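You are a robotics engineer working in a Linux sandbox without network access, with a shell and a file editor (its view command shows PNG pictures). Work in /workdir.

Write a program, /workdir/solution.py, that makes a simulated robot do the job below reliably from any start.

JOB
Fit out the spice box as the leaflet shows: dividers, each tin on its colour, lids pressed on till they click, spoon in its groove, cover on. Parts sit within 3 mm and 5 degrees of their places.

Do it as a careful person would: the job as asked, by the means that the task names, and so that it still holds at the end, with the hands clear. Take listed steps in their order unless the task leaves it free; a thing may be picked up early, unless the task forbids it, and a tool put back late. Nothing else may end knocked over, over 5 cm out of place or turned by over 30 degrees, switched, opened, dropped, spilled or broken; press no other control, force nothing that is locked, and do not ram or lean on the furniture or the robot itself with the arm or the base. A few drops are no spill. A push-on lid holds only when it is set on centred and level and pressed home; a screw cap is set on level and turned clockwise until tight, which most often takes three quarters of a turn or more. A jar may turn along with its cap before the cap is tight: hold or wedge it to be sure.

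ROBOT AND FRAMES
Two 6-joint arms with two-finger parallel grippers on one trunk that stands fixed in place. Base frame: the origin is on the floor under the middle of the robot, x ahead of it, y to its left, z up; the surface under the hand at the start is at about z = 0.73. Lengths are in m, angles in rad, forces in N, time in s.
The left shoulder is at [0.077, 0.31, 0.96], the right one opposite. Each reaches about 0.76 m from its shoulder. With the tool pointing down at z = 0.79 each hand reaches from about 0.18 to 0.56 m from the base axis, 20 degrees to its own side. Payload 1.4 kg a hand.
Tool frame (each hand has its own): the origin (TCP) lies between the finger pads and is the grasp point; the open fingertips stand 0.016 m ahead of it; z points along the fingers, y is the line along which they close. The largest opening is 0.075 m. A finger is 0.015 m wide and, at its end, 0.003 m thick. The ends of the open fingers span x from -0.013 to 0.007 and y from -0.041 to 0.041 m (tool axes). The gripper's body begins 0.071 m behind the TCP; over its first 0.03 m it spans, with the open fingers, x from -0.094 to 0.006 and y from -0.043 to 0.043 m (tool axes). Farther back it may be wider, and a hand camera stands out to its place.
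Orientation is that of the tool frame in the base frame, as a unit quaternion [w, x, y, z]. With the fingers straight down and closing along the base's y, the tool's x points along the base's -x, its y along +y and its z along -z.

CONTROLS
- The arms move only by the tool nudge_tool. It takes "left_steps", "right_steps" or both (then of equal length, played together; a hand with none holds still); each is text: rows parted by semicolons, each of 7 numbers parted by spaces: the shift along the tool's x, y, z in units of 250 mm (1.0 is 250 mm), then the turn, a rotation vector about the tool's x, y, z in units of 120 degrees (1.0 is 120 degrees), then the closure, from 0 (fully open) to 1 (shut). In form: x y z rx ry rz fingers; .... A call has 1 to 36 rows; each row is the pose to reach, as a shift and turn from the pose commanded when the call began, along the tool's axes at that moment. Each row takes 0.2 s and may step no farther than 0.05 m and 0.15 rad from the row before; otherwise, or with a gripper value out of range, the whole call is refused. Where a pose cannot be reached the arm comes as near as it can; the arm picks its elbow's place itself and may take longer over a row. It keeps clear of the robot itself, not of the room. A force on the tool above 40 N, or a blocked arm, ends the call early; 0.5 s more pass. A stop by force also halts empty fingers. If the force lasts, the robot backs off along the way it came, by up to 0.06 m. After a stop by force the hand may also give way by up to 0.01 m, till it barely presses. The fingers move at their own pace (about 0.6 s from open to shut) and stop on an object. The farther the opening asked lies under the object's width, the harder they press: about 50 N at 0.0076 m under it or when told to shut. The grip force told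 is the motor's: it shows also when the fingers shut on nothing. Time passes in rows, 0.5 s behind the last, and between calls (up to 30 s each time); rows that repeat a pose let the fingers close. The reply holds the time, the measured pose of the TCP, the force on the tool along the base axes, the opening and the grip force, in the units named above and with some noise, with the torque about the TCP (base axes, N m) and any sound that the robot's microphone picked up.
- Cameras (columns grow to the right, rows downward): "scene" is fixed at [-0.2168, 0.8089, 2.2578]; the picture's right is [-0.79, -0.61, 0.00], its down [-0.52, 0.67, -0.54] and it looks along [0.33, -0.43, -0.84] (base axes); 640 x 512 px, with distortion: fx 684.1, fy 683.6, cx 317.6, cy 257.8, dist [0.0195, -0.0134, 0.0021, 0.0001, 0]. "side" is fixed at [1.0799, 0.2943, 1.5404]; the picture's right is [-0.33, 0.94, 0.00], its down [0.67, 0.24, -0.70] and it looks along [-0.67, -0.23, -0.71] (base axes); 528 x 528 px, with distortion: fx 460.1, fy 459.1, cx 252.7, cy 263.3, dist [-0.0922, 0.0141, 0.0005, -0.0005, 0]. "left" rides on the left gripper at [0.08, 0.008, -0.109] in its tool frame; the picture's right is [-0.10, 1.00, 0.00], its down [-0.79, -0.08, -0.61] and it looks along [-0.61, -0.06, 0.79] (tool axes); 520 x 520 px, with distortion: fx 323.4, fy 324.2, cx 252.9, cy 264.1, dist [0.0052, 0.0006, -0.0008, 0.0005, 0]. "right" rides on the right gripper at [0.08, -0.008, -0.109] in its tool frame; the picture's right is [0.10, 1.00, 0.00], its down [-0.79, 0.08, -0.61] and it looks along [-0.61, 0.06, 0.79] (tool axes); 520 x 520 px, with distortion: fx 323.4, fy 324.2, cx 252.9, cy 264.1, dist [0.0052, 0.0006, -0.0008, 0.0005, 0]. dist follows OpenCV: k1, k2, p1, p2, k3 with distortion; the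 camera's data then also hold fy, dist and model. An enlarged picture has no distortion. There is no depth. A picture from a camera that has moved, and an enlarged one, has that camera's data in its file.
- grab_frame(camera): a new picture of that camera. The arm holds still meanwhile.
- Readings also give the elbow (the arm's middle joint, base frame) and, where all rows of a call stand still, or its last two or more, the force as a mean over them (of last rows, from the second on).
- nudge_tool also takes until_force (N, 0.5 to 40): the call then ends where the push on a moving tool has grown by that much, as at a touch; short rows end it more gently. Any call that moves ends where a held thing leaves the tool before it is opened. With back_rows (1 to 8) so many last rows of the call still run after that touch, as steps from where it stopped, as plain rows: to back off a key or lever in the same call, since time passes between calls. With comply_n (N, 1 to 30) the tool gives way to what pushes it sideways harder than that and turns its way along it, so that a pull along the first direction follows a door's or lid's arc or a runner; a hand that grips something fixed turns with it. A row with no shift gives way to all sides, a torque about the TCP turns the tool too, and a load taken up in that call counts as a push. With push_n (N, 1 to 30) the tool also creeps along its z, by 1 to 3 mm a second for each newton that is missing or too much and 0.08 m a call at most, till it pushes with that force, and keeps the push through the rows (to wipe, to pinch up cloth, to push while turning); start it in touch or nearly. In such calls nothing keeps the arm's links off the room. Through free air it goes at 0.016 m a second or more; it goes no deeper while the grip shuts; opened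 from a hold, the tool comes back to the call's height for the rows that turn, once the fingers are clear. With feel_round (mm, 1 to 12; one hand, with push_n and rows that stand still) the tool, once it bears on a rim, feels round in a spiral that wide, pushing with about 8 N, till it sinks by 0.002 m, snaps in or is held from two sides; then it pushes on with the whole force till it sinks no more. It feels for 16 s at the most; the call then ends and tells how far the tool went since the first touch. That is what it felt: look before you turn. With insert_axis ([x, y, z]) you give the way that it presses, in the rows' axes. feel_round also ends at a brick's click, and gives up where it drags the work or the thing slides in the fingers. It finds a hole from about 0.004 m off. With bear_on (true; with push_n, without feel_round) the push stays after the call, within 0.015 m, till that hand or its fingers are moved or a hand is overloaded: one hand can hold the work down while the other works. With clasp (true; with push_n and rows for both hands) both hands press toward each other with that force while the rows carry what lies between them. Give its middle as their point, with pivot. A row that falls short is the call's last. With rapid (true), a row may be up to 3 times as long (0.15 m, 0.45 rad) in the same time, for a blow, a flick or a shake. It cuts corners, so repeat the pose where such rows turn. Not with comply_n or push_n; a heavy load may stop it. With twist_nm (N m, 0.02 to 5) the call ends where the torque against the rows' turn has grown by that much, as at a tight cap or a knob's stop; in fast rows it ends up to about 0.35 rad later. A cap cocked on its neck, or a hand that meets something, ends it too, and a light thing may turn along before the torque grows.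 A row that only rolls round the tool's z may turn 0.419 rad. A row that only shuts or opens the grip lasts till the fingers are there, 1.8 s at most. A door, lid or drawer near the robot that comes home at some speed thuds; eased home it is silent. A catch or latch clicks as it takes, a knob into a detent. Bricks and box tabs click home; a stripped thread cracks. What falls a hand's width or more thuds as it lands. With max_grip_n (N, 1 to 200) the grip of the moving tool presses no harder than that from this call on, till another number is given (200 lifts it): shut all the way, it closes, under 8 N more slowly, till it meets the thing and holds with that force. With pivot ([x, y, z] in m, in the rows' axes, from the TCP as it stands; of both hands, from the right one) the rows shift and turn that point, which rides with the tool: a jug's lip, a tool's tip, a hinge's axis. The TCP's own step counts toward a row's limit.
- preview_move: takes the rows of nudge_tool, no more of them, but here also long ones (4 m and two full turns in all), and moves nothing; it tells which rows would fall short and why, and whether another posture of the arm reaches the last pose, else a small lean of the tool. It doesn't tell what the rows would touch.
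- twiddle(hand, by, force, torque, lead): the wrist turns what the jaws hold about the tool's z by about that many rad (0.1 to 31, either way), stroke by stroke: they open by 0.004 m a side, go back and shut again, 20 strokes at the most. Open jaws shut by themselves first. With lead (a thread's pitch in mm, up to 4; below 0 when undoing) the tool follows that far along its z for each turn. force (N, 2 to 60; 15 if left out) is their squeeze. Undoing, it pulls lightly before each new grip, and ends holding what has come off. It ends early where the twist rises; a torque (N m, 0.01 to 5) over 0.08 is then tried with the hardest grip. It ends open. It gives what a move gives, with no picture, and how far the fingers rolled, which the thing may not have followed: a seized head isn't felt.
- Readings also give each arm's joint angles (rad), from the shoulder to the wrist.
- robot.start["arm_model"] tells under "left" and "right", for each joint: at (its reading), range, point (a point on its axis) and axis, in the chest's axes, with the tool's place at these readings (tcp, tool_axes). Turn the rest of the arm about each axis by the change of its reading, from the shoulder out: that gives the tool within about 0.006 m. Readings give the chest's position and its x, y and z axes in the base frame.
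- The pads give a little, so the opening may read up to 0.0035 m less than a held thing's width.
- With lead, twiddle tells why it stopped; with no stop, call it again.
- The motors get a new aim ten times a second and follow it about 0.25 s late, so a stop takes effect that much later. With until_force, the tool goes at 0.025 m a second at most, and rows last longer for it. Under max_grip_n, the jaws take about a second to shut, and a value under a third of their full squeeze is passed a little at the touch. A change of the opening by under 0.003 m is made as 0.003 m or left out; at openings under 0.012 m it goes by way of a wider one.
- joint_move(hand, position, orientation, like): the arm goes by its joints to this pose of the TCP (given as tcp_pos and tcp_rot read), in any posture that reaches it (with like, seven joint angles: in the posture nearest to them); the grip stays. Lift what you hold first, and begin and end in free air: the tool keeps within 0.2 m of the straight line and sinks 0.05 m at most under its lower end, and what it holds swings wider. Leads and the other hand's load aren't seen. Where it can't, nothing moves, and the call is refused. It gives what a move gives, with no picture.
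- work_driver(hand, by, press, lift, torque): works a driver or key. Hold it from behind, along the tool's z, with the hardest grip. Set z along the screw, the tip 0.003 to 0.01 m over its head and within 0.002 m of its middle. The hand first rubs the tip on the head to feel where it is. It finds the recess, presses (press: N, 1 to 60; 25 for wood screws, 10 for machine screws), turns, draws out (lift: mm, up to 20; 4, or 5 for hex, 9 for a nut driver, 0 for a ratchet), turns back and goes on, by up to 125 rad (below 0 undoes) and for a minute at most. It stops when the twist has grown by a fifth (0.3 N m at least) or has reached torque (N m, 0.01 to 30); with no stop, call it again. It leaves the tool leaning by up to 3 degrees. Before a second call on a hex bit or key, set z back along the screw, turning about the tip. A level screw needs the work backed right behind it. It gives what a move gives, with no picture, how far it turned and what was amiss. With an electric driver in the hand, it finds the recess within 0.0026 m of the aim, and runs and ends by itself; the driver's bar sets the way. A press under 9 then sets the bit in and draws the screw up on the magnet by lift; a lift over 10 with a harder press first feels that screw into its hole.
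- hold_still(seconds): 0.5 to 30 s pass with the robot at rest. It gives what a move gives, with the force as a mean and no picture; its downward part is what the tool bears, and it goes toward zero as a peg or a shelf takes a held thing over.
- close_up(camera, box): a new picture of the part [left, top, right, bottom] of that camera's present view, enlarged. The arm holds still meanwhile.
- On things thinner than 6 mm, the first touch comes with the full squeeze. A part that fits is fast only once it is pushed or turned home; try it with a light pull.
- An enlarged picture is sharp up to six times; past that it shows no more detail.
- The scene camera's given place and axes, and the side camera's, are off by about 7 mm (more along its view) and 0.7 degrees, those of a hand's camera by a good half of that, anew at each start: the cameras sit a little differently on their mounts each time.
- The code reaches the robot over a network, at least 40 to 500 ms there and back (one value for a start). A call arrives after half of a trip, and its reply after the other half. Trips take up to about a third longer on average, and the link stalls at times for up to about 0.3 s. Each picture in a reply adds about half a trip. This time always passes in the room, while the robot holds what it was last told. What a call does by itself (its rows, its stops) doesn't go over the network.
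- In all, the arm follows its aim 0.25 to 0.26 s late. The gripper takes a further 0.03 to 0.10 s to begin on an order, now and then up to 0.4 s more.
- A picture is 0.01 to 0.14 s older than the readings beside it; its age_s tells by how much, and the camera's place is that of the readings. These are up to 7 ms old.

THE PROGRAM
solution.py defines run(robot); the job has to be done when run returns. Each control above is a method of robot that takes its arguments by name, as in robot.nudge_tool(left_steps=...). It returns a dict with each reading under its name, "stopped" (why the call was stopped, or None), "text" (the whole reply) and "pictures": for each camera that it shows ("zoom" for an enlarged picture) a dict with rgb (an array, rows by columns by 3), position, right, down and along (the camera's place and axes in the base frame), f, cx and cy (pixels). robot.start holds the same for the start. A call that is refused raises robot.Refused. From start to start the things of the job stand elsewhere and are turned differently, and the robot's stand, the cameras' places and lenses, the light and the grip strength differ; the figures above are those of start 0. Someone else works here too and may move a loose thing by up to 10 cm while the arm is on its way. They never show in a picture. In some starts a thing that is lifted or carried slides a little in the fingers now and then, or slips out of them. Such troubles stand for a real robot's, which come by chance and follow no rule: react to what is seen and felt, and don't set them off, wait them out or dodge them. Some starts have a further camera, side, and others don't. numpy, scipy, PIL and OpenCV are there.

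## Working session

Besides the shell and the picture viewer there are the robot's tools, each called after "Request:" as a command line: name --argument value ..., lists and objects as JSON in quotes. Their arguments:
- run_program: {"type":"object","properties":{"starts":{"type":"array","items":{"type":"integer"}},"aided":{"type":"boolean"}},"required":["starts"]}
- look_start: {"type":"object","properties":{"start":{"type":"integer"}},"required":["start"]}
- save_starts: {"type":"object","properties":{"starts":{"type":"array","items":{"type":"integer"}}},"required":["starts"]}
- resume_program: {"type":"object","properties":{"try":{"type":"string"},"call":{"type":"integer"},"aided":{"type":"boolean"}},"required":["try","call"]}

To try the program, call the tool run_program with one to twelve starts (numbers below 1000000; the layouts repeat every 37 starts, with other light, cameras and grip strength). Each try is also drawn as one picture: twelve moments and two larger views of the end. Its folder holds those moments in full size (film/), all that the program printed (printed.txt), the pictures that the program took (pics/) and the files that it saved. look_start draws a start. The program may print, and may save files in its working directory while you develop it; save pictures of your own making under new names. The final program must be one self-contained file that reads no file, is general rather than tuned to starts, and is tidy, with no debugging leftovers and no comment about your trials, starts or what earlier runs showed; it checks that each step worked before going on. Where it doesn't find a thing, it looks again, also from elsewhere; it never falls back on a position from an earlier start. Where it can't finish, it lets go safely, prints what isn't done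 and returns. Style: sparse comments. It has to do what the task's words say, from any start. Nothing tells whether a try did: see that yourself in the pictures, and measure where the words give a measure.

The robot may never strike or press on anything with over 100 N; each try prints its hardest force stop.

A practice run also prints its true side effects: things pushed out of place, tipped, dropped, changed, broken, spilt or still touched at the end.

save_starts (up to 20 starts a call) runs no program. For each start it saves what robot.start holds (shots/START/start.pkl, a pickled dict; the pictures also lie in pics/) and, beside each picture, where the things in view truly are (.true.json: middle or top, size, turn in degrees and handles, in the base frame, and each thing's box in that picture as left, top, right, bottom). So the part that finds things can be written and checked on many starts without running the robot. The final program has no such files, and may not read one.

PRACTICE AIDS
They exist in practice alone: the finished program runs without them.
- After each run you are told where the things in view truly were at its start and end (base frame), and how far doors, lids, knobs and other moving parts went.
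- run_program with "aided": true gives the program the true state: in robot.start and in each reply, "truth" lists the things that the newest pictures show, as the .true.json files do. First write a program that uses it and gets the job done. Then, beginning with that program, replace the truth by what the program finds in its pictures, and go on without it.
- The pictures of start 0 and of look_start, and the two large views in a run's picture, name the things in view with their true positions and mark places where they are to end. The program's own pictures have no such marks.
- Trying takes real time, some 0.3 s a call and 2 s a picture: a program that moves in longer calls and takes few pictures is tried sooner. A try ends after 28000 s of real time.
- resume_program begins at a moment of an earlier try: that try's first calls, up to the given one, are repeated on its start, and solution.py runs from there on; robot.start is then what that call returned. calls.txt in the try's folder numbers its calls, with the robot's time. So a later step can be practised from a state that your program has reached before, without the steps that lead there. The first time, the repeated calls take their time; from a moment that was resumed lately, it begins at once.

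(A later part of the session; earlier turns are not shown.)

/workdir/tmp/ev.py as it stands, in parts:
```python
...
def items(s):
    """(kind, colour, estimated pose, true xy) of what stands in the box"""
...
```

```bash
cd /workdir && cat src/things.py
```

```text
from hunt import *  #dev

RESTING = [0.02, 0.02, 0.002, 0.004, 0.004, 0.3]
FALLEN = [0.01, 0.01, 0.01, 0.15, 0.15, 0.15]


def turns(count, period=2 * np.pi):
    return np.arange(count) * period / count


# For each kind of thing that is not round: the turns at which to seek its pattern, and the poses that look alike in it.
SWEEPS = {"box": (turns(60), [np.eye(4)]),
          "rack": (turns(24, np.pi), [flat(0, y, 0, yaw) for y in (0, 0.034, -0.034) for yaw in turns(2)]),
          "spoon": (turns(90), [flat(0, 0, 0, yaw) for yaw in turns(2)]),
          "cover": (turns(24, np.pi), [flat(0, 0, 0, yaw) for yaw in turns(2, np.pi)])}
INSET = {"box": 0.02, "rack": 0.02, "cover": 0.02, "spoon": 0.0025}


class Thing:
    """Something on the table, with its pose T while that is known, and its seat in the box if it has one.

    It is astray while it lies tipped or on top of something.
    """

    def __init__(self, kind, shape, pattern=None, radius=0.024, symmetry=24, seat=None, name=None, skin=None):
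        self.kind, self.name, self.shape, self.pattern, self.skin = kind, name or kind, shape, pattern, skin
        self.radius, self.symmetry, self.seat = radius, turns(symmetry), seat
        self.T = self.last = self.tin = None
        self.done = self.fast = self.astray = False
        self.tries, self.faults, self.riders = 0, 0, {}

    def put(self, T):
        self.T = T
        for rider, seat in self.riders.items():
            rider.put(None if T is None else T @ seat)

    def stand(self, T):
        """T without the tilt that the thing would not keep in a grip."""
        return T if self.astray and self.kind in ("tin", "lid", "cover") else upright(T, self.kind == "spoon")

    def carry(self, rider, T):
        self.riders[rider] = inv(self.T) @ T
        rider.put(T)

    def load(self):
        """This thing and all that it carries."""
        return [self] + [t for rider in self.riders for t in rider.load()]

    def turned_round(self, T):
        """The pose with the ends of a tin swapped, and its label where it was."""
        return T @ frame([0, 0, 0.0385], rot([np.pi, 0, 0]))

    def outline(self, T):
        """The shape to fit at the pose T."""
        if self.kind == "tin" and T[2, 2] < 0.9:
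            return tin_shape(self.colour, True)

        def parts(thing, T):
            return [(thing.shape, T)] + [p for rider, seat in thing.riders.items() for p in parts(rider, T @ seat)]
        return Group(parts(self, np.eye(4)))


class World:
    """The things, where they stand, and the room that they leave."""

    def __init__(self):
        self.box = Thing("box", box_shape(), FRAME_PATTERN, 0.1, 1)
        self.rack = Thing("rack", rack_shape(), RACK_PATTERN, 0.055, 1)
        self.leaflet = Thing("leaflet", leaflet_shape(), LEAFLET_PATTERN, 0.2, 1)
        self.dividers = [Thing("divider", divider_shape(0.09, (-0.03, 0.03)), None, 0.09, 2, flat(0, 0), "long divider")]
        self.dividers += [Thing("divider", divider_shape(0.06), None, 0.06, 2, flat(x, 0, 0, np.pi / 2), "short divider")
                          for x in (0.03, -0.03)]
        self.tins = [Thing("tin", tin_shape(colour), tin_pattern(colour), seat=flat(*at), name=f"{colour} tin",
                           skin=tin_skin(colour))
                     for colour, at in SPOTS.items()]
        for tin, colour in zip(self.tins, SPOTS):
            tin.colour = colour
        self.lids = [Thing("lid", lid_shape(), LID_PATTERN, skin=LID_SKIN) for _ in SPOTS]
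        self.spoon = Thing("spoon", spoon_shape(), SPOON_PATTERN, 0.054, 1, flat(0, -0.079, 0.02), skin=SPOON_SKIN)
        self.cover = Thing("cover", cover_shape(), COVER_PATTERN, 0.13, 2, flat(0, -0.0182, 0.02), skin=COVER_SKIN)
        self.rack.riders = {d: flat(0, y, 0.006) for d, y in zip(self.dividers, (0.034, 0, -0.034))}
        self.parts = [*self.dividers, *self.tins, *self.lids, self.spoon, self.cover]
        self.things = [self.box, self.leaflet, self.rack, *self.parts]
        self.edge, self.mishaps = AREA[2], []

    def todo(self):
        return [t for t in self.parts if not t.done]

    def filled(self):
        """The world as it will be with the lidded tins in the box."""
        later = copy.copy(self)
        later.things = [self.box, self.leaflet, self.cover, *map(copy.copy, self.tins)]
        for tin in later.things[3:]:
            tin.T = self.box.T @ tin.seat @ flat(0, 0, 0.016)
        return later

    def take(self, thing):
        for t in self.things:
            t.riders.pop(thing, None)
        thing.put(None)
        thing.astray = False

    def lose(self, thing):
        if thing.T is not None:
            thing.last = thing.T
        self.take(thing)

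    def stow(self, thing, T):
        """Note that a thing stands at T in the box; a lid that is fast has taken its tin along."""
        if thing.fast:
            self.box.carry(thing.tin, T @ flat(0, 0, -NECK))
        (thing.tin or self.box).carry(thing, T)

    def offset(self, thing):
        return inv(self.box.T @ thing.seat) @ thing.T

    def placed(self, thing):
        """Whether a thing stands near enough to its seat; the slots centre a divider that is down in them."""
        X = self.offset(thing)
        turned = len(thing.symmetry) < 3 and abs(wrap(yaw_of(X), 2 * np.pi / len(thing.symmetry))) > 0.065
        near = 0.004 if thing.kind == "divider" else min(0.0019 + 0.0001 * thing.tries, 0.0025)
        return not turned and np.hypot(*X[:2, 3]) < near

    def misgiving(self, T):
        """What speaks against a pose of the tool that is like one at which something went wrong."""
        cost = 0.0
        for bad in self.mishaps:
            X = inv(bad) @ T
            tips = (np.sum(X[:3, 3] ** 2) + 0.02 ** 2 * (1 - X[1, 1] ** 2)) / 0.013 ** 2
            cost += 0.5 * np.exp(-tips) * (1 + np.exp(-(3 - np.trace(X[:3, :3])) / 0.2 ** 2))
        return cost

    def others(self, *these):
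        return [t for t in self.things if t.T is not None and t not in these]

    def scene(self, *without):
        return [(t.shape, t.T) for t in self.others(self.leaflet, *without)]

    def around(self, thing, T):
        """Shapes and poses of what may hide a thing at T."""
        return [(t.shape, t.T) for t in self.others(self.leaflet, thing.tin, *thing.load())
                if np.linalg.norm(t.T[:2, 3] - T[:2, 3]) < t.radius + thing.radius + 0.1]

    def distance(self, P, things):
        gap = np.full(len(P), 1.0)
        for t in things:
            near = np.linalg.norm(P[:, :2] - t.T[:2, 3], axis=1) < 1.5 * t.radius + 0.09
            if near.any():
                gap[near] = np.minimum(gap[near], t.shape.distance(apply(inv(t.T), P[near])))
        return gap

    def clearance(self, P, room, *ignored):
        """The least gap between points, less the room that each wants, and anything around."""
        fixed = np.minimum(P[:, 1] - self.edge + 0.01, P[:, 2] - TABLE + 0.006)
        return float(np.min(np.minimum(fixed, self.distance(P, self.others(*ignored))) - room))

    def headroom(self, T):
        """The gap between a hand at T, with what it may hold, and the leaflet or the wall."""
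        P = apply(T, np.vstack([hand_points(0.075)[0][::3], lattice((-0.025,) * 3, (0.025, 0.025, 0.04), 0.03)]))
        leaflet = [] if self.leaflet.T is None else [self.leaflet]
        return float(min(self.distance(P, leaflet).min(), P[:, 1].min() - self.edge))

    def best_views(self, thing, T, views, count):
        def worth(view):
            P = apply(T, thing.shape.rows[::4, 0])
            seen = view.clear(view.project(P)) & (apply(inv(view.T), P)[:, 2] > 0.03)
            return seen.mean() ** 2 * unit(view.T[:3, 3] - T[:3, 3])[2] / np.linalg.norm(view.T[:3, 3] - T[:3, 3])
        return [v for v in sorted(views, key=worth, reverse=True)[:count] if worth(v) > 0.05]

    def fit(self, thing, T, view, within=0.012, turn=0.08):
        """Fit a thing that stands on the table to one view."""
        sigma = np.array(FALLEN if thing.astray else RESTING)
        if len(thing.symmetry) > 2:
            sigma[5], turn = 0.001, 0
        if thing is self.spoon and within > 0.015:
            sigma[2:5] = 0.005, 0.1, 0.15
        return Fit([view], thing.outline(T), T, sigma, self.around(thing, T), [within, within, within / 2 * thing.astray, 0, 0, turn])

    def locate(self, thing, plan):
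        """Find a thing in the plan's views; returns how sure that is, or 0 where it is not found."""
        solid = self.others(thing, self.spoon, *self.dividers)

        def taken(xy):
            P = np.column_stack([xy, np.full(len(xy), TABLE + 0.005)])
            return (self.distance(P, solid) < INSET.get(thing.kind, 0.012)) | (xy[:, 1] < self.edge - 0.01)

        yaws, doubts = SWEEPS.get(thing.kind, ([0.0], [np.eye(4)]))
        sure, places = 0.0, plan.seek(thing.pattern, yaws, 9, taken=taken)
        for k, (score, x, y, yaw) in enumerate(places):
            if score < max(0.42, 0.75 * places[0][0]) or k > 2 and sure > 0.4:
                break
            for doubt in doubts:
                T = flat(x, y, TABLE + FLOOR * (thing is self.box), yaw) @ doubt
                fits = [self.fit(thing, T, view, 0.018, 0.12) for view in self.best_views(thing, T, plan.views, 2)]
                fits = [f for f in fits if f.count > 12 and self.distance(f.T[None, :3, 3] + 0.005 * UP, solid) > 0]
                if fits and score * np.mean([f.support for f in fits]) > sure:
                    sure, best = score * np.mean([f.support for f in fits]), max(fits, key=lambda f: f.support * f.count ** 0.5)
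        thing.sure = sure  #dev
        if sure < 0.2:
            return 0.0
        again = self.fit(thing, thing.stand(best.T), best.traces[0].view, 0.018, 0.04)
        thing.put(thing.stand(max(best, again, key=lambda f: f.support).T))
        return sure

    def guesses(self, thing, views, centre):
        """Poses near this point in which a thing may have come to rest, each with a score."""
        others, found = self.others(thing), [] if thing.T is None else [(0.7, thing.T)]
        if thing.last is not None and thing.last[2, 3] < TABLE + 0.06:
            found += [(0.7, thing.last), (0.7, flat(*thing.last[:2, 3], TABLE + FLOOR, yaw_of(thing.last)))]
        if thing is self.cover:
            found.append((0.7, self.box.T @ thing.seat @ flat(0, 0, 0.008)))
        if thing.skin:
            places = lattice(np.r_[centre[:2] - 0.15, TABLE + 0.005], np.r_[centre[:2] + 0.15, TABLE + 0.125], 0.008)
            alike = [apply(t.T, t.shape.rows[:, 0]) for t in others if t.kind in ("tin", "lid")]
            if thing.kind == "tin":
                found.append((0.7, self.box.T @ thing.seat))
                alike.append(apply(self.box.T @ thing.seat, np.insert(disc(0.023, 0.004), 2, 0, 1)))
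            found += Hunt(thing.skin, views, alike).seek(places[self.distance(places, others) > 0.001])
        return found

    def hunt(self, thing, views, centre):
        """Find a thing that may have fallen near this point; returns how sure that is, or 0 where it is not found."""
        others, thing.astray = self.others(thing), True
        sigma = np.r_[FALLEN[:5], FALLEN[5] if len(thing.symmetry) < 3 else 0.001]

        def tried(score, T):
            scene, shape = self.around(thing, T), thing.outline(T)
            wide = [[0.02, 0.02, 0, 0, 0, 0.1]] * (thing is self.cover)
            for search in (*wide, [0.004, 0.004, 0.006, 0.1, 0.1, 0], [0.002, 0.002, 0.002, 0.05, 0.05, 0]):
                T = Fit(views, shape, T, sigma, scene, search, (0.004, 0.003, 0.002)).T
            fits = [Fit([view], shape, T, sigma / 5, scene) for view in views]
            P = apply(T, thing.shape.rows[:, 0])
            gaps = np.minimum(self.distance(P, others), P[:, 2] - TABLE)
            rests = P[:, 2].min() > TABLE - 0.009 and gaps.min() < 0.016 and self.distance(P.mean(0)[None], others) > -0.004
            worth = score * sum(f.count for f in fits) / (sum(f.sought for f in fits) + 20) * bool(rests)
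            self.tried.append((score, worth, gaps.min(), T, fits))  #dev
            return worth, score, T

        found = [tried(*guess) for guess in self.guesses(thing, views, centre)]
        sure, score, T = max(found, key=lambda f: f[0], default=(0, 0, None))
        if sure and thing.kind == "tin" and T[2, 2] < 0.5:
            sure, score, T = max((sure, score, T), tried(score, thing.turned_round(T)), key=lambda f: f[0])
        if sure < (0.22 if thing.kind in ("tin", "divider") else 0.4):
            thing.astray = False
            return 0.0
        thing.astray = T[2, 2] < np.cos(0.08) or T[2, 3] > TABLE + 0.006 or not thing.skin
        thing.put(T if thing.astray else flat(*T[:2, 3], TABLE, yaw_of(T)))
        return sure

    def review(self, thing, views):
        """Place anew what a thing may have struck as it fell."""
        for t in self.others(thing, self.box, self.leaflet, *self.box.load(), *self.dividers):
            if np.linalg.norm(t.T[:2, 3] - thing.T[:2, 3]) < 0.1 + t.radius + thing.radius:
                fits = [self.fit(t, t.T, view, 0.018) for view in self.best_views(t, t.T, views, 2)]
                fit = max(fits, key=lambda f: f.count, default=None)
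                if fit and fit.count > 30 and fit.support > 0.55:
                    t.put(t.stand(fit.T))

    def find_room(self, views):
        """Find the leaflet, and the table's right edge, just behind which stands the wall."""
        plan = Plan(views, (*AREA[:1], 0.95, -0.7, 0.6), 0.008, 0.25)
        _, x, y, yaw = plan.seek(LEAFLET_PATTERN, np.linspace(-0.6, 0.6, 31))[0]
        self.leaflet.put(flat(x, y, TABLE, yaw))
        rows = (plan.xy[:, 0, 0] > 0.3) & (plan.xy[:, 0, 0] < 0.7)
        wood = np.percentile(plan.layer("table", 0.0)[rows], 70, axis=0) > 0.5
        self.edge = plan.xy[0, np.argmax(wood), 1]
```

Request:
run_program --starts '[130,131,132,133,134,135,136,137,138,139,140,141]'

```text
start 130: the program ran to its end; ended at 1225 s after 579 calls; force stops 0; side effects: none; picture: runs/055_start130/film.png
truly, at the start (base frame, m): spice box middle [0.371, 0.101, 0.749], turned -82.0 degrees; long divider middle [0.279, 0.337, 0.749], turned -101.0 degrees; short divider middle [0.245, 0.344, 0.749], turned -101.0 degrees; short divider middle [0.212, 0.35, 0.749], turned -101.0 degrees; cardamom tin middle [0.296, -0.149, 0.751], turned -56.0 degrees; ginger tin middle [0.327, -0.067, 0.751], turned -35.0 degrees; cinnamon tin middle [0.315, -0.234, 0.751], turned 0.0 degrees; cloves tin middle [0.592, -0.352, 0.751], turned -50.0 degrees; pepper tin middle [0.204, -0.184, 0.751], turned 14.0 degrees; fennel tin middle [0.395, -0.182, 0.751], turned -168.0 degrees; steel spice spoon middle [0.233, -0.07, 0.733], turned -94.0 degrees; spice box cover middle [0.427, 0.398, 0.768], turned -86.0 degrees; tin lid middle [0.409, -0.105, 0.742], turned -104.0 degrees; tin lid middle [0.224, -0.274, 0.742], turned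 32.0 degrees; tin lid middle [0.357, -0.348, 0.742], turned -13.0 degrees; tin lid middle [0.506, -0.068, 0.742], turned 19.0 degrees
truly, at the end (base frame, m): spice box middle [0.37, 0.101, 0.749], turned -82.0 degrees; long divider middle [0.388, 0.104, 0.753], turned 98.0 degrees; short divider middle [0.392, 0.075, 0.753], turned -172.0 degrees; short divider middle [0.384, 0.134, 0.753], turned -172.0 degrees; cardamom tin middle [0.41, 0.168, 0.761], turned -17.0 degrees; ginger tin middle [0.418, 0.108, 0.761], turned 66.0 degrees; cinnamon tin middle [0.425, 0.05, 0.761], turned 26.0 degrees; cloves tin middle [0.351, 0.16, 0.761], turned 2.0 degrees; pepper tin middle [0.359, 0.1, 0.761], turned 157.0 degrees; fennel tin middle [0.368, 0.041, 0.761], turned -129.0 degrees; steel spice spoon middle [0.311, 0.093, 0.763], turned -82.0 degrees; spice box cover middle [0.369, 0.102, 0.798], turned -82.0 degrees; tin lid middle [0.41, 0.168, 0.787], turned 66.0 degrees; tin lid middle [0.368, 0.041, 0.787], turned 84.0 degrees; tin lid middle [0.425, 0.05, 0.787], turned 161.0 degrees; tin lid middle [0.418, 0.108, 0.787], turned 43.0 degrees
The spice box is fitted out and covered.

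start 131: the program ran to its end; ended at 1772 s after 914 calls; force stops 1, the hardest at 40 N; side effects: none; picture: runs/055_start131/film.png
truly, at the start (base frame, m): spice box middle [0.506, 0.155, 0.749], turned -91.0 degrees; long divider middle [0.391, 0.382, 0.749], turned -93.0 degrees; short divider middle [0.357, 0.384, 0.749], turned -93.0 degrees; short divider middle [0.323, 0.385, 0.749], turned -93.0 degrees; cardamom tin middle [0.318, -0.088, 0.751], turned -104.0 degrees; ginger tin middle [0.317, -0.001, 0.751], turned -17.0 degrees; cinnamon tin middle [0.452, -0.295, 0.751], turned -97.0 degrees; cloves tin middle [0.433, -0.007, 0.751], turned 99.0 degrees; pepper tin middle [0.335, -0.19, 0.751], turned 141.0 degrees; fennel tin middle [0.582, -0.208, 0.751], turned -174.0 degrees; steel spice spoon middle [0.279, 0.247, 0.739], turned 26.0 degrees; spice box cover middle [0.532, 0.443, 0.768], turned -97.0 degrees; tin lid middle [0.462, -0.217, 0.742], turned -44.0 degrees; tin lid middle [0.712, -0.168, 0.742], turned 162.0 degrees; tin lid middle [0.437, -0.084, 0.742], turned -93.0 degrees; tin lid middle [0.532, -0.022, 0.742], turned 114.0 degrees
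truly, at the end (base frame, m): spice box middle [0.506, 0.155, 0.749], turned -91.0 degrees; long divider middle [0.525, 0.155, 0.753], turned -91.0 degrees; short divider middle [0.524, 0.125, 0.753], turned 179.0 degrees; short divider middle [0.524, 0.185, 0.753], turned 179.0 degrees; cardamom tin middle [0.556, 0.215, 0.761], turned -89.0 degrees; ginger tin middle [0.554, 0.155, 0.761], turned -3.0 degrees; cloves tin middle [0.495, 0.216, 0.761], turned 97.0 degrees; pepper tin middle [0.494, 0.156, 0.761], turned -144.0 degrees; fennel tin middle [0.492, 0.094, 0.761], turned -145.0 degrees; steel spice spoon middle [0.444, 0.156, 0.763], turned -91.0 degrees; spice box cover middle [0.505, 0.154, 0.798], turned 89.0 degrees; tin lid middle [0.554, 0.095, 0.787], turned -138.0 degrees; tin lid middle [0.495, 0.216, 0.787], turned -66.0 degrees; tin lid middle [0.494, 0.156, 0.787], turned 128.0 degrees; tin lid middle [0.556, 0.215, 0.787], turned -131.0 degrees; tin lid middle [0.554, 0.155, 0.787], turned 9.0 degrees
The spice box is fitted out and covered.

start 132: the program ran to its end; ended at 1272 s after 724 calls; force stops 0; side effects: none; picture: runs/055_start132/film.png
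truly, at the start (base frame, m): spice box middle [0.387, 0.134, 0.749], turned -147.0 degrees; long divider middle [0.296, 0.368, 0.749], turned -71.0 degrees; short divider middle [0.264, 0.357, 0.749], turned -71.0 degrees; short divider middle [0.232, 0.345, 0.749], turned -71.0 degrees; cardamom tin middle [0.576, -0.128, 0.751], turned 27.0 degrees; ginger tin middle [0.289, -0.287, 0.751], turned -28.0 degrees; cinnamon tin middle [0.21, -0.099, 0.751], turned -126.0 degrees; cloves tin middle [0.469, -0.275, 0.751], turned -110.0 degrees; pepper tin middle [0.368, -0.335, 0.751], turned -112.0 degrees; fennel tin middle [0.197, 0.03, 0.751], turned -59.0 degrees; steel spice spoon middle [0.213, 0.185, 0.744], turned -92.0 degrees; spice box cover middle [0.463, 0.481, 0.768], turned -13.0 degrees; tin lid middle [0.31, -0.088, 0.742], turned -92.0 degrees; tin lid middle [0.41, -0.192, 0.742], turned -168.0 degrees; tin lid middle [0.207, -0.32, 0.742], turned 179.0 degrees; tin lid middle [0.392, -0.085, 0.742], turned 172.0 degrees
truly, at the end (base frame, m): spice box middle [0.387, 0.134, 0.749], turned -147.0 degrees; long divider middle [0.397, 0.119, 0.753], turned 33.0 degrees; short divider middle [0.372, 0.103, 0.753], turned -57.0 degrees; short divider middle [0.422, 0.136, 0.753], turned -57.0 degrees; cardamom tin middle [0.464, 0.127, 0.761], turned 75.0 degrees; ginger tin middle [0.414, 0.096, 0.761], turned 111.0 degrees; cinnamon tin middle [0.368, 0.061, 0.761], turned -111.0 degrees; cloves tin middle [0.431, 0.176, 0.761], turned -30.0 degrees; pepper tin middle [0.381, 0.145, 0.761], turned -49.0 degrees; fennel tin middle [0.335, 0.11, 0.761], turned -44.0 degrees; steel spice spoon middle [0.356, 0.185, 0.763], turned -147.0 degrees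; spice box cover middle [0.387, 0.136, 0.798], turned -147.0 degrees; tin lid middle [0.431, 0.176, 0.787], turned -43.0 degrees; tin lid middle [0.368, 0.061, 0.787], turned 132.0 degrees; tin lid middle [0.414, 0.096, 0.787], turned 4.0 degrees; tin lid middle [0.464, 0.127, 0.787], turned -169.0 degrees
The spice box is fitted out and covered.

start 133: the program ran to its end; ended at 1431 s after 692 calls; force stops 0; side effects: none; picture: runs/055_start133/film.png
truly, at the start (base frame, m): spice box middle [0.427, 0.14, 0.749], turned -90.0 degrees; long divider middle [0.312, 0.359, 0.749], turned -87.0 degrees; short divider middle [0.278, 0.358, 0.749], turned -87.0 degrees; short divider middle [0.245, 0.356, 0.749], turned -87.0 degrees; cardamom tin middle [0.283, 0.0, 0.751], turned -89.0 degrees; ginger tin middle [0.554, 0.107, 0.751], turned 87.0 degrees; cinnamon tin middle [0.286, -0.317, 0.751], turned -79.0 degrees; cloves tin middle [0.535, -0.212, 0.751], turned 85.0 degrees; pepper tin middle [0.275, -0.128, 0.751], turned 87.0 degrees; fennel tin middle [0.397, -0.058, 0.751], turned -36.0 degrees; steel spice spoon middle [0.263, 0.232, 0.733], turned 169.0 degrees; spice box cover middle [0.473, 0.459, 0.768], turned -96.0 degrees; tin lid middle [0.368, -0.147, 0.742], turned 57.0 degrees; tin lid middle [0.5, -0.125, 0.742], turned -13.0 degrees; tin lid middle [0.45, -0.215, 0.742], turned -79.0 degrees; tin lid middle [0.499, -0.022, 0.742], turned -12.0 degrees
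truly, at the end (base frame, m): spice box middle [0.427, 0.14, 0.749], turned -90.0 degrees; long divider middle [0.445, 0.14, 0.753], turned 90.0 degrees; short divider middle [0.445, 0.111, 0.753], turned -180.0 degrees; short divider middle [0.444, 0.17, 0.753], turned 180.0 degrees; cardamom tin middle [0.475, 0.201, 0.761], turned 4.0 degrees; ginger tin middle [0.475, 0.141, 0.761], turned 88.0 degrees; cinnamon tin middle [0.475, 0.079, 0.761], turned -34.0 degrees; cloves tin middle [0.415, 0.2, 0.761], turned 118.0 degrees; pepper tin middle [0.415, 0.141, 0.761], turned 132.0 degrees; fennel tin middle [0.415, 0.079, 0.761], turned -31.0 degrees; steel spice spoon middle [0.366, 0.141, 0.763], turned -90.0 degrees; spice box cover middle [0.426, 0.141, 0.798], turned -90.0 degrees; tin lid middle [0.415, 0.079, 0.787], turned 73.0 degrees; tin lid middle [0.475, 0.141, 0.787], turned -30.0 degrees; tin lid middle [0.415, 0.141, 0.787], turned -33.0 degrees; tin lid middle [0.475, 0.201, 0.787], turned 3.0 degrees
The spice box is fitted out and covered.

start 134: the program ran to its end; ended at 1758 s after 796 calls; force stops 1, the hardest at 40 N; side effects: none; picture: runs/055_start134/film.png
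truly, at the start (base frame, m): spice box middle [0.498, 0.08, 0.749], turned 88.0 degrees; long divider middle [0.434, 0.36, 0.749], turned -88.0 degrees; short divider middle [0.4, 0.359, 0.749], turned -88.0 degrees; short divider middle [0.366, 0.357, 0.749], turned -88.0 degrees; cardamom tin middle [0.351, -0.349, 0.751], turned -56.0 degrees; ginger tin middle [0.439, -0.205, 0.751], turned -7.0 degrees; cinnamon tin middle [0.368, -0.236, 0.751], turned 7.0 degrees; cloves tin middle [0.524, -0.265, 0.751], turned 50.0 degrees; pepper tin middle [0.493, -0.341, 0.751], turned 10.0 degrees; fennel tin middle [0.438, -0.083, 0.751], turned -87.0 degrees; steel spice spoon middle [0.362, -0.061, 0.733], turned -84.0 degrees; spice box cover middle [0.565, 0.368, 0.768], turned 89.0 degrees; tin lid middle [0.571, -0.071, 0.742], turned 18.0 degrees; tin lid middle [0.658, 0.043, 0.742], turned 86.0 degrees; tin lid middle [0.791, -0.277, 0.742], turned 33.0 degrees; tin lid middle [0.669, -0.027, 0.742], turned 91.0 degrees
truly, at the end (base frame, m): spice box middle [0.498, 0.08, 0.749], turned 88.0 degrees; long divider middle [0.481, 0.081, 0.753], turned 88.0 degrees; short divider middle [0.481, 0.11, 0.753], turned 178.0 degrees; short divider middle [0.48, 0.051, 0.753], turned 178.0 degrees; ginger tin middle [0.45, 0.082, 0.761], turned 22.0 degrees; cinnamon tin middle [0.452, 0.143, 0.761], turned -7.0 degrees; cloves tin middle [0.509, 0.021, 0.761], turned 92.0 degrees; pepper tin middle [0.51, 0.08, 0.761], turned 52.0 degrees; fennel tin middle [0.512, 0.14, 0.761], turned -86.0 degrees; steel spice spoon middle [0.56, 0.079, 0.763], turned 88.0 degrees; spice box cover middle [0.499, 0.079, 0.798], turned 88.0 degrees; tin lid middle [0.45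, 0.082, 0.787], turned 32.0 degrees; tin lid middle [0.452, 0.143, 0.787], turned -124.0 degrees; tin lid middle [0.509, 0.021, 0.787], turned 86.0 degrees; tin lid middle [0.512, 0.14, 0.787], turned 120.0 degrees; tin lid middle [0.449, 0.022, 0.787], turned -168.0 degrees
The spice box is fitted out and covered.

start 135: the program ran to its end; ended at 1303 s after 761 calls; force stops 0; side effects: none; picture: runs/055_start135/film.png
truly, at the start (base frame, m): spice box middle [0.46, 0.073, 0.749], turned -84.0 degrees; long divider middle [0.31, 0.327, 0.749], turned -88.0 degrees; short divider middle [0.276, 0.326, 0.749], turned -88.0 degrees; short divider middle [0.242, 0.325, 0.749], turned -88.0 degrees; cardamom tin middle [0.307, -0.057, 0.751], turned 89.0 degrees; ginger tin middle [0.229, -0.006, 0.751], turned 126.0 degrees; cinnamon tin middle [0.291, -0.331, 0.751], turned 70.0 degrees; cloves tin middle [0.659, -0.15, 0.751], turned 30.0 degrees; pepper tin middle [0.266, -0.204, 0.751], turned -47.0 degrees; fennel tin middle [0.409, -0.384, 0.751], turned -170.0 degrees; steel spice spoon middle [0.271, 0.18, 0.733], turned -141.0 degrees; spice box cover middle [0.477, 0.315, 0.768], turned 98.0 degrees; tin lid middle [0.434, -0.182, 0.742], turned 163.0 degrees; tin lid middle [0.378, -0.095, 0.742], turned 154.0 degrees; tin lid middle [0.351, -0.255, 0.742], turned 13.0 degrees; tin lid middle [0.49, -0.092, 0.742], turned 129.0 degrees
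truly, at the end (base frame, m): spice box middle [0.46, 0.073, 0.749], turned -84.0 degrees; long divider middle [0.478, 0.075, 0.753], turned 96.0 degrees; short divider middle [0.481, 0.044, 0.753], turned -174.0 degrees; short divider middle [0.475, 0.105, 0.753], turned -174.0 degrees; cardamom tin middle [0.5, 0.137, 0.761], turned 109.0 degrees; ginger tin middle [0.507, 0.078, 0.761], turned 159.0 degrees; cinnamon tin middle [0.514, 0.019, 0.761], turned -175.0 degrees; cloves tin middle [0.441, 0.131, 0.761], turned 66.0 degrees; pepper tin middle [0.448, 0.072, 0.761], turned -74.0 degrees; fennel tin middle [0.453, 0.011, 0.761], turned -99.0 degrees; steel spice spoon middle [0.399, 0.067, 0.763], turned -84.0 degrees; spice box cover middle [0.459, 0.072, 0.798], turned -84.0 degrees; tin lid middle [0.5, 0.137, 0.787], turned 173.0 degrees; tin lid middle [0.453, 0.011, 0.787], turned 158.0 degrees; tin lid middle [0.507, 0.078, 0.787], turned 150.0 degrees; tin lid middle [0.448, 0.072, 0.787], turned -59.0 degrees
The spice box is fitted out and covered.

start 136: the program ran to its end; ended at 1232 s after 689 calls; force stops 0; side effects: none; picture: runs/055_start136/film.png
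truly, at the start (base frame, m): spice box middle [0.355, 0.135, 0.749], turned -90.0 degrees; long divider middle [0.281, 0.343, 0.749], turned -105.0 degrees; short divider middle [0.248, 0.351, 0.749], turned -105.0 degrees; short divider middle [0.215, 0.36, 0.749], turned -105.0 degrees; cardamom tin middle [0.393, -0.219, 0.751], turned 113.0 degrees; ginger tin middle [0.208, 0.034, 0.751], turned -69.0 degrees; cinnamon tin middle [0.266, -0.196, 0.751], turned 2.0 degrees; cloves tin middle [0.292, -0.042, 0.751], turned 101.0 degrees; pepper tin middle [0.211, -0.095, 0.751], turned -50.0 degrees; fennel tin middle [0.317, -0.3, 0.751], turned 100.0 degrees; steel spice spoon middle [0.21, 0.189, 0.744], turned -68.0 degrees; spice box cover middle [0.423, 0.381, 0.768], turned -83.0 degrees; tin lid middle [0.48, -0.186, 0.742], turned -7.0 degrees; tin lid middle [0.697, -0.091, 0.742], turned 67.0 degrees; tin lid middle [0.391, -0.131, 0.742], turned 37.0 degrees; tin lid middle [0.511, -0.087, 0.742], turned -85.0 degrees
truly, at the end (base frame, m): spice box middle [0.355, 0.135, 0.749], turned -90.0 degrees; long divider middle [0.373, 0.136, 0.753], turned 90.0 degrees; short divider middle [0.373, 0.106, 0.753], turned -180.0 degrees; short divider middle [0.373, 0.166, 0.753], turned -180.0 degrees; cardamom tin middle [0.403, 0.197, 0.761], turned -157.0 degrees; ginger tin middle [0.403, 0.136, 0.761], turned -43.0 degrees; cinnamon tin middle [0.405, 0.077, 0.761], turned -14.0 degrees; fennel tin middle [0.344, 0.076, 0.761], turned 147.0 degrees; steel spice spoon middle [0.295, 0.136, 0.763], turned -89.0 degrees; spice box cover middle [0.354, 0.136, 0.798], turned -90.0 degrees; tin lid middle [0.344, 0.076, 0.787], turned -97.0 degrees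; tin lid middle [0.403, 0.197, 0.787], turned 68.0 degrees; tin lid middle [0.405, 0.077, 0.787], turned -69.0 degrees; tin lid middle [0.342, 0.135, 0.787], turned -8.0 degrees; divider rack middle [0.25, 0.351, 0.737], turned -105.0 degrees; spoon rest middle [0.222, 0.139, 0.735], turned -90.0 degrees
The spice box is fitted out and covered.

start 137: the program ran to its end; ended at 1123 s after 638 calls; force stops 0; side effects: none; picture: runs/055_start137/film.png
truly, at the start (base frame, m): spice box middle [0.415, 0.149, 0.749], turned -76.0 degrees; long divider middle [0.295, 0.374, 0.749], turned -87.0 degrees; short divider middle [0.261, 0.372, 0.749], turned -87.0 degrees; short divider middle [0.227, 0.37, 0.749], turned -87.0 degrees; cardamom tin middle [0.43, -0.299, 0.751], turned -168.0 degrees; ginger tin middle [0.229, 0.263, 0.751], turned 83.0 degrees; cinnamon tin middle [0.217, -0.252, 0.751], turned -142.0 degrees; cloves tin middle [0.255, -0.028, 0.751], turned -101.0 degrees; pepper tin middle [0.262, -0.146, 0.751], turned -46.0 degrees; fennel tin middle [0.338, -0.335, 0.751], turned 73.0 degrees; steel spice spoon middle [0.255, 0.111, 0.735], turned 100.0 degrees; spice box cover middle [0.433, 0.422, 0.768], turned -86.0 degrees; tin lid middle [0.348, -0.019, 0.742], turned 19.0 degrees; tin lid middle [0.641, -0.181, 0.742], turned -98.0 degrees; tin lid middle [0.347, -0.151, 0.742], turned 170.0 degrees; tin lid middle [0.569, -0.207, 0.742], turned 82.0 degrees
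truly, at the end (base frame, m): spice box middle [0.415, 0.149, 0.749], turned -76.0 degrees; long divider middle [0.433, 0.153, 0.753], turned 104.0 degrees; short divider middle [0.44, 0.124, 0.753], turned -165.0 degrees; short divider middle [0.425, 0.183, 0.753], turned -166.0 degrees; cardamom tin middle [0.447, 0.218, 0.761], turned -3.0 degrees; ginger tin middle [0.461, 0.162, 0.761], turned 144.0 degrees; cinnamon tin middle [0.476, 0.103, 0.761], turned -85.0 degrees; cloves tin middle [0.388, 0.204, 0.761], turned -74.0 degrees; pepper tin middle [0.404, 0.146, 0.761], turned -58.0 degrees; fennel tin middle [0.419, 0.089, 0.761], turned 146.0 degrees; steel spice spoon middle [0.357, 0.134, 0.763], turned -76.0 degrees; spice box cover middle [0.414, 0.149, 0.798], turned -76.0 degrees; tin lid middle [0.447, 0.218, 0.787], turned 48.0 degrees; tin lid middle [0.388, 0.204, 0.787], turned -24.0 degrees; tin lid middle [0.419, 0.089, 0.787], turned -175.0 degrees; tin lid middle [0.476, 0.103, 0.787], turned 37.0 degrees
The spice box is fitted out and covered.

start 138: the program ran to its end; ended at 1487 s after 734 calls; force stops 0; side effects: none; picture: runs/055_start138/film.png
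truly, at the start (base frame, m): spice box middle [0.477, 0.14, 0.749], turned -90.0 degrees; long divider middle [0.372, 0.391, 0.749], turned -78.0 degrees; short divider middle [0.339, 0.384, 0.749], turned -78.0 degrees; short divider middle [0.306, 0.378, 0.749], turned -78.0 degrees; cardamom tin middle [0.485, -0.155, 0.751], turned 144.0 degrees; ginger tin middle [0.605, 0.064, 0.751], turned -177.0 degrees; cinnamon tin middle [0.505, -0.316, 0.751], turned 173.0 degrees; cloves tin middle [0.575, -0.334, 0.751], turned -11.0 degrees; pepper tin middle [0.424, -0.033, 0.751], turned 91.0 degrees; fennel tin middle [0.398, -0.235, 0.751], turned 58.0 degrees; steel spice spoon middle [0.291, 0.246, 0.733], turned 66.0 degrees; spice box cover middle [0.522, 0.409, 0.768], turned -88.0 degrees; tin lid middle [0.501, -0.075, 0.742], turned -79.0 degrees; tin lid middle [0.328, 0.026, 0.742], turned -113.0 degrees; tin lid middle [0.589, -0.05, 0.742], turned 128.0 degrees; tin lid middle [0.705, -0.105, 0.742], turned 125.0 degrees
truly, at the end (base frame, m): spice box middle [0.477, 0.14, 0.749], turned -90.0 degrees; long divider middle [0.496, 0.14, 0.753], turned 90.0 degrees; short divider middle [0.495, 0.11, 0.753], turned -180.0 degrees; short divider middle [0.495, 0.17, 0.753], turned 180.0 degrees; cardamom tin middle [0.525, 0.2, 0.761], turned 162.0 degrees; cinnamon tin middle [0.527, 0.08, 0.761], turned -155.0 degrees; cloves tin middle [0.466, 0.2, 0.761], turned 36.0 degrees; pepper tin middle [0.465, 0.14, 0.761], turned 122.0 degrees; fennel tin middle [0.466, 0.081, 0.761], turned 94.0 degrees; steel spice spoon middle [0.417, 0.14, 0.763], turned -90.0 degrees; spice box cover middle [0.476, 0.141, 0.798], turned -90.0 degrees; tin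 lid middle [0.526, 0.138, 0.787], turned -48.0 degrees; tin lid middle [0.466, 0.2, 0.787], turned -81.0 degrees; tin lid middle [0.465, 0.14, 0.787], turned 175.0 degrees; tin lid middle [0.527, 0.08, 0.787], turned -58.0 degrees; tin lid middle [0.525, 0.2, 0.787], turned -117.0 degrees
The spice box is fitted out and covered.

start 139: the program ran to its end; ended at 1206 s after 631 calls; force stops 0; side effects: none; picture: runs/055_start139/film.png
truly, at the start (base frame, m): spice box middle [0.358, 0.148, 0.749], turned -87.0 degrees; long divider middle [0.276, 0.411, 0.749], turned -103.0 degrees; short divider middle [0.243, 0.418, 0.749], turned -103.0 degrees; short divider middle [0.21, 0.426, 0.749], turned -103.0 degrees; cardamom tin middle [0.332, -0.132, 0.751], turned -85.0 degrees; ginger tin middle [0.207, 0.035, 0.751], turned 82.0 degrees; cinnamon tin middle [0.202, -0.282, 0.751], turned 170.0 degrees; cloves tin middle [0.214, -0.053, 0.751], turned -76.0 degrees; pepper tin middle [0.331, -0.045, 0.751], turned 165.0 degrees; fennel tin middle [0.291, -0.255, 0.751], turned -85.0 degrees; steel spice spoon middle [0.526, 0.165, 0.733], turned 91.0 degrees; spice box cover middle [0.422, 0.387, 0.768], turned -87.0 degrees; tin lid middle [0.512, -0.253, 0.742], turned 45.0 degrees; tin lid middle [0.407, -0.15, 0.742], turned -100.0 degrees; tin lid middle [0.24, -0.183, 0.742], turned -165.0 degrees; tin lid middle [0.65, -0.106, 0.742], turned -62.0 degrees
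truly, at the end (base frame, m): spice box middle [0.358, 0.148, 0.749], turned -87.0 degrees; long divider middle [0.377, 0.149, 0.753], turned 93.0 degrees; short divider middle [0.378, 0.12, 0.753], turned -176.0 degrees; short divider middle [0.375, 0.18, 0.753], turned -177.0 degrees; cardamom tin middle [0.402, 0.211, 0.761], turned -39.0 degrees; cinnamon tin middle [0.41, 0.091, 0.761], turned 82.0 degrees; cloves tin middle [0.344, 0.207, 0.761], turned -73.0 degrees; pepper tin middle [0.348, 0.149, 0.761], turned -149.0 degrees; fennel tin middle [0.351, 0.089, 0.761], turned -86.0 degrees; steel spice spoon middle [0.298, 0.146, 0.763], turned -86.0 degrees; spice box cover middle [0.358, 0.149, 0.798], turned -87.0 degrees; tin lid middle [0.348, 0.149, 0.787], turned 108.0 degrees; tin lid middle [0.41, 0.091, 0.787], turned -82.0 degrees; tin lid middle [0.351, 0.089, 0.787], turned 63.0 degrees; tin lid middle [0.344, 0.207, 0.787], turned -3.0 degrees; tin lid middle [0.407, 0.151, 0.787], turned -63.0 degrees
The spice box is fitted out and covered.

start 140: the program ran to its end; ended at 1567 s after 845 calls; force stops 0; side effects: none; picture: runs/055_start140/film.png
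truly, at the start (base frame, m): spice box middle [0.448, 0.15, 0.749], turned -94.0 degrees; long divider middle [0.319, 0.403, 0.749], turned -94.0 degrees; short divider middle [0.285, 0.405, 0.749], turned -94.0 degrees; short divider middle [0.251, 0.407, 0.749], turned -94.0 degrees; cardamom tin middle [0.456, -0.127, 0.751], turned 35.0 degrees; ginger tin middle [0.257, -0.038, 0.751], turned -76.0 degrees; cinnamon tin middle [0.331, -0.306, 0.751], turned -175.0 degrees; cloves tin middle [0.333, -0.141, 0.751], turned -51.0 degrees; pepper tin middle [0.299, -0.224, 0.751], turned -32.0 degrees; fennel tin middle [0.255, 0.032, 0.751], turned 96.0 degrees; steel spice spoon middle [0.272, 0.241, 0.733], turned -28.0 degrees; spice box cover middle [0.477, 0.432, 0.768], turned -92.0 degrees; tin lid middle [0.363, -0.054, 0.742], turned 91.0 degrees; tin lid middle [0.246, -0.146, 0.742], turned -5.0 degrees; tin lid middle [0.431, -0.252, 0.742], turned -96.0 degrees; tin lid middle [0.471, -0.042, 0.742], turned 79.0 degrees
truly, at the end (base frame, m): spice box middle [0.448, 0.15, 0.749], turned -94.0 degrees; long divider middle [0.466, 0.149, 0.753], turned 86.0 degrees; short divider middle [0.463, 0.119, 0.753], turned 176.0 degrees; short divider middle [0.468, 0.179, 0.753], turned 176.0 degrees; cardamom tin middle [0.5, 0.207, 0.761], turned 133.0 degrees; ginger tin middle [0.496, 0.146, 0.761], turned -21.0 degrees; cinnamon tin middle [0.493, 0.086, 0.761], turned -134.0 degrees; cloves tin middle [0.442, 0.211, 0.761], turned -38.0 degrees; pepper tin middle [0.435, 0.15, 0.761], turned 39.0 degrees; fennel tin middle [0.431, 0.092, 0.761], turned 108.0 degrees; steel spice spoon middle [0.388, 0.154, 0.763], turned -94.0 degrees; spice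 box cover middle [0.447, 0.151, 0.798], turned -94.0 degrees; tin lid middle [0.442, 0.211, 0.787], turned 147.0 degrees; tin lid middle [0.431, 0.092, 0.787], turned -98.0 degrees; tin lid middle [0.5, 0.207, 0.787], turned 104.0 degrees; tin lid middle [0.496, 0.146, 0.787], turned -13.0 degrees
The spice box is fitted out and covered.

start 141: the program ran to its end; ended at 1341 s after 790 calls; force stops 0; side effects: none; picture: runs/055_start141/film.png
truly, at the start (base frame, m): spice box middle [0.477, 0.14, 0.749], turned -90.0 degrees; long divider middle [0.391, 0.381, 0.749], turned -81.0 degrees; short divider middle [0.357, 0.375, 0.749], turned -81.0 degrees; short divider middle [0.324, 0.37, 0.749], turned -81.0 degrees; cardamom tin middle [0.441, -0.122, 0.751], turned -88.0 degrees; ginger tin middle [0.268, 0.001, 0.751], turned 52.0 degrees; cinnamon tin middle [0.373, -0.219, 0.751], turned 156.0 degrees; cloves tin middle [0.59, -0.311, 0.751], turned -89.0 degrees; pepper tin middle [0.443, -0.299, 0.751], turned -164.0 degrees; fennel tin middle [0.396, -0.017, 0.751], turned -178.0 degrees; steel spice spoon middle [0.31, 0.229, 0.733], turned 148.0 degrees; spice box cover middle [0.53, 0.386, 0.768], turned -91.0 degrees; tin lid middle [0.325, -0.097, 0.742], turned 40.0 degrees; tin lid middle [0.689, -0.185, 0.742], turned 13.0 degrees; tin lid middle [0.489, -0.189, 0.742], turned -88.0 degrees; tin lid middle [0.569, -0.202, 0.742], turned 30.0 degrees
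truly, at the end (base frame, m): spice box middle [0.477, 0.14, 0.749], turned -90.0 degrees; long divider middle [0.495, 0.14, 0.753], turned 90.0 degrees; short divider middle [0.495, 0.11, 0.753], turned 180.0 degrees; short divider middle [0.495, 0.17, 0.753], turned 180.0 degrees; cardamom tin middle [0.524, 0.201, 0.761], turned -86.0 degrees; ginger tin middle [0.526, 0.141, 0.761], turned 113.0 degrees; cinnamon tin middle [0.526, 0.082, 0.761], turned 175.0 degrees; cloves tin middle [0.464, 0.2, 0.761], turned -45.0 degrees; pepper tin middle [0.464, 0.141, 0.761], turned -84.0 degrees; fennel tin middle [0.465, 0.079, 0.761], turned 180.0 degrees; steel spice spoon middle [0.417, 0.142, 0.763], turned -91.0 degrees; spice box cover middle [0.476, 0.141, 0.798], turned 90.0 degrees; tin lid middle [0.464, 0.2, 0.787], turned 84.0 degrees; tin lid middle [0.526, 0.141, 0.787], turned -169.0 degrees; tin lid middle [0.465, 0.079, 0.787], turned -59.0 degrees; tin lid middle [0.464, 0.141, 0.787], turned 44.0 degrees
The spice box is fitted out and covered.
```

```bash
cd /workdir && ls runs/055_start131 && cat runs/055_start131/printed.txt | head && grep -n -i "stop" runs/055_start131/calls.txt | head; grep -n -i "stop" runs/055_start134/calls.txt | head; head -5 runs/055_start131/calls.txt | cut -c1-300
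cat > tmp/v055.py <<'E'
import numpy as np
D={
130:((370,101,-82),[(410,168),(418,108),(425,50),(351,160),(359,100),(368,41)],(311,93,-82),(369,102)),
131:((506,155,-91),[(556,215),(554,155),(554,95),(495,216),(494,156),(492,94)],(444,156,-91),(505,154)),
132:((387,134,-147),[(464,127),(414,96),(368,61),(431,176),(381,145),(335,110)],(356,185,-147),(387,136)),
133:((427,140,-90),[(475,201),(475,141),(475,79),(415,200),(415,141),(415,79)],(366,141,-90),(426,141)),
134:((498,80,88),[(449,22),(450,82),(452,143),(509,21),(510,80),(512,140)],(560,79,88),(499,79)),
135:((460,73,-84),[(500,137),(507,78),(514,19),(441,131),(448,72),(453,11)],(399,67,-84),(459,72)),
136:((355,135,-90),[(403,197),(403,136),(405,77),None,(342,135),(344,76)],(295,136,-89),(354,136)),
137:((415,149,-76),[(447,218),(461,162),(476,103),(388,204),(404,146),(419,89)],(357,134,-76),(414,149)),
138:((477,140,-90),[(525,200),(526,138),(527,80),(466,200),(465,140),(466,81)],(417,140,-90),(476,141)),
139:((358,148,-87),[(402,211),(407,151),(410,91),(344,207),(348,149),(351,89)],(298,146,-86),(358,149)),
140:((448,150,-94),[(500,207),(496,146),(493,86),(442,211),(435,150),(431,92)],(388,154,-94),(447,151)),
141:((477,140,-90),[(524,201),(526,141),(526,82),(464,200),(464,141),(465,79)],(417,142,-91),(476,141)),
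}
S=[(-60,30),(0,30),(60,30),(-60,-30),(0,-30),(60,-30)]
for k,(b,t,s,c) in D.items():
    a=np.radians(b[2]);R=np.array([[np.cos(a),-np.sin(a)],[np.sin(a),np.cos(a)]])
    P=lambda p:np.array(b[:2])+R@(np.array(p)+[0,18.25])
    print(k,[None if q is None else round(float(np.linalg.norm(P(p)-q)),1) for p,q in zip(S,t)],'spoon',round(float(np.linalg.norm(P((0,-79))-s[:2])),1),s[2]-b[2],'cover',round(float(np.hypot(c[0]-b[0],c[1]-b[1])),1))
E
./py tmp/v055.py
```

```text
calls.txt
film
film.png
pics
printed.txt
solution.py
The spice box is fitted out and covered.
1 0.3 s grab_frame
2 1.0 s grab_frame
3 3.7 s nudge_tool
4 7.0 s nudge_tool
5 7.3 s grab_frame
130 [1.0, 0.4, 2.0, 1.6, 0.9, 1.7] spoon 1.2 0 cover 1.4
131 [1.1, 0.9, 1.2, 0.9, 0.8, 1.7] spoon 1.3 0 cover 1.4
132 [0.9, 2.6, 5.0, 0.5, 1.2, 4.9] spoon 2.1 0 cover 2.0
133 [1.0, 1.0, 1.0, 0.2, 1.0, 1.0] spoon 1.0 0 cover 1.4
134 [1.3, 0.4, 1.4, 1.9, 0.5, 0.5] spoon 1.7 0 cover 1.4
135 [1.9, 1.0, 0.7, 1.1, 0.4, 1.9] spoon 0.7 0 cover 1.4
136 [2.0, 1.0, 2.7, None, 1.2, 1.2] spoon 1.2 1 cover 1.4
137 [0.9, 1.6, 0.6, 1.1, 0.4, 1.4] spoon 1.0 0 cover 1.0
138 [0.2, 2.1, 1.8, 0.8, 0.2, 1.2] spoon 0.8 0 cover 1.4
139 [1.2, 0.9, 0.8, 0.9, 2.4, 2.2] spoon 1.4 1 cover 1.0
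140 [0.6, 0.6, 1.3, 1.6, 1.5, 1.5] spoon 0.6 0 cover 1.4
141 [1.6, 1.2, 2.1, 1.2, 1.6, 1.0] spoon 2.1 -1 cover 1.4
```

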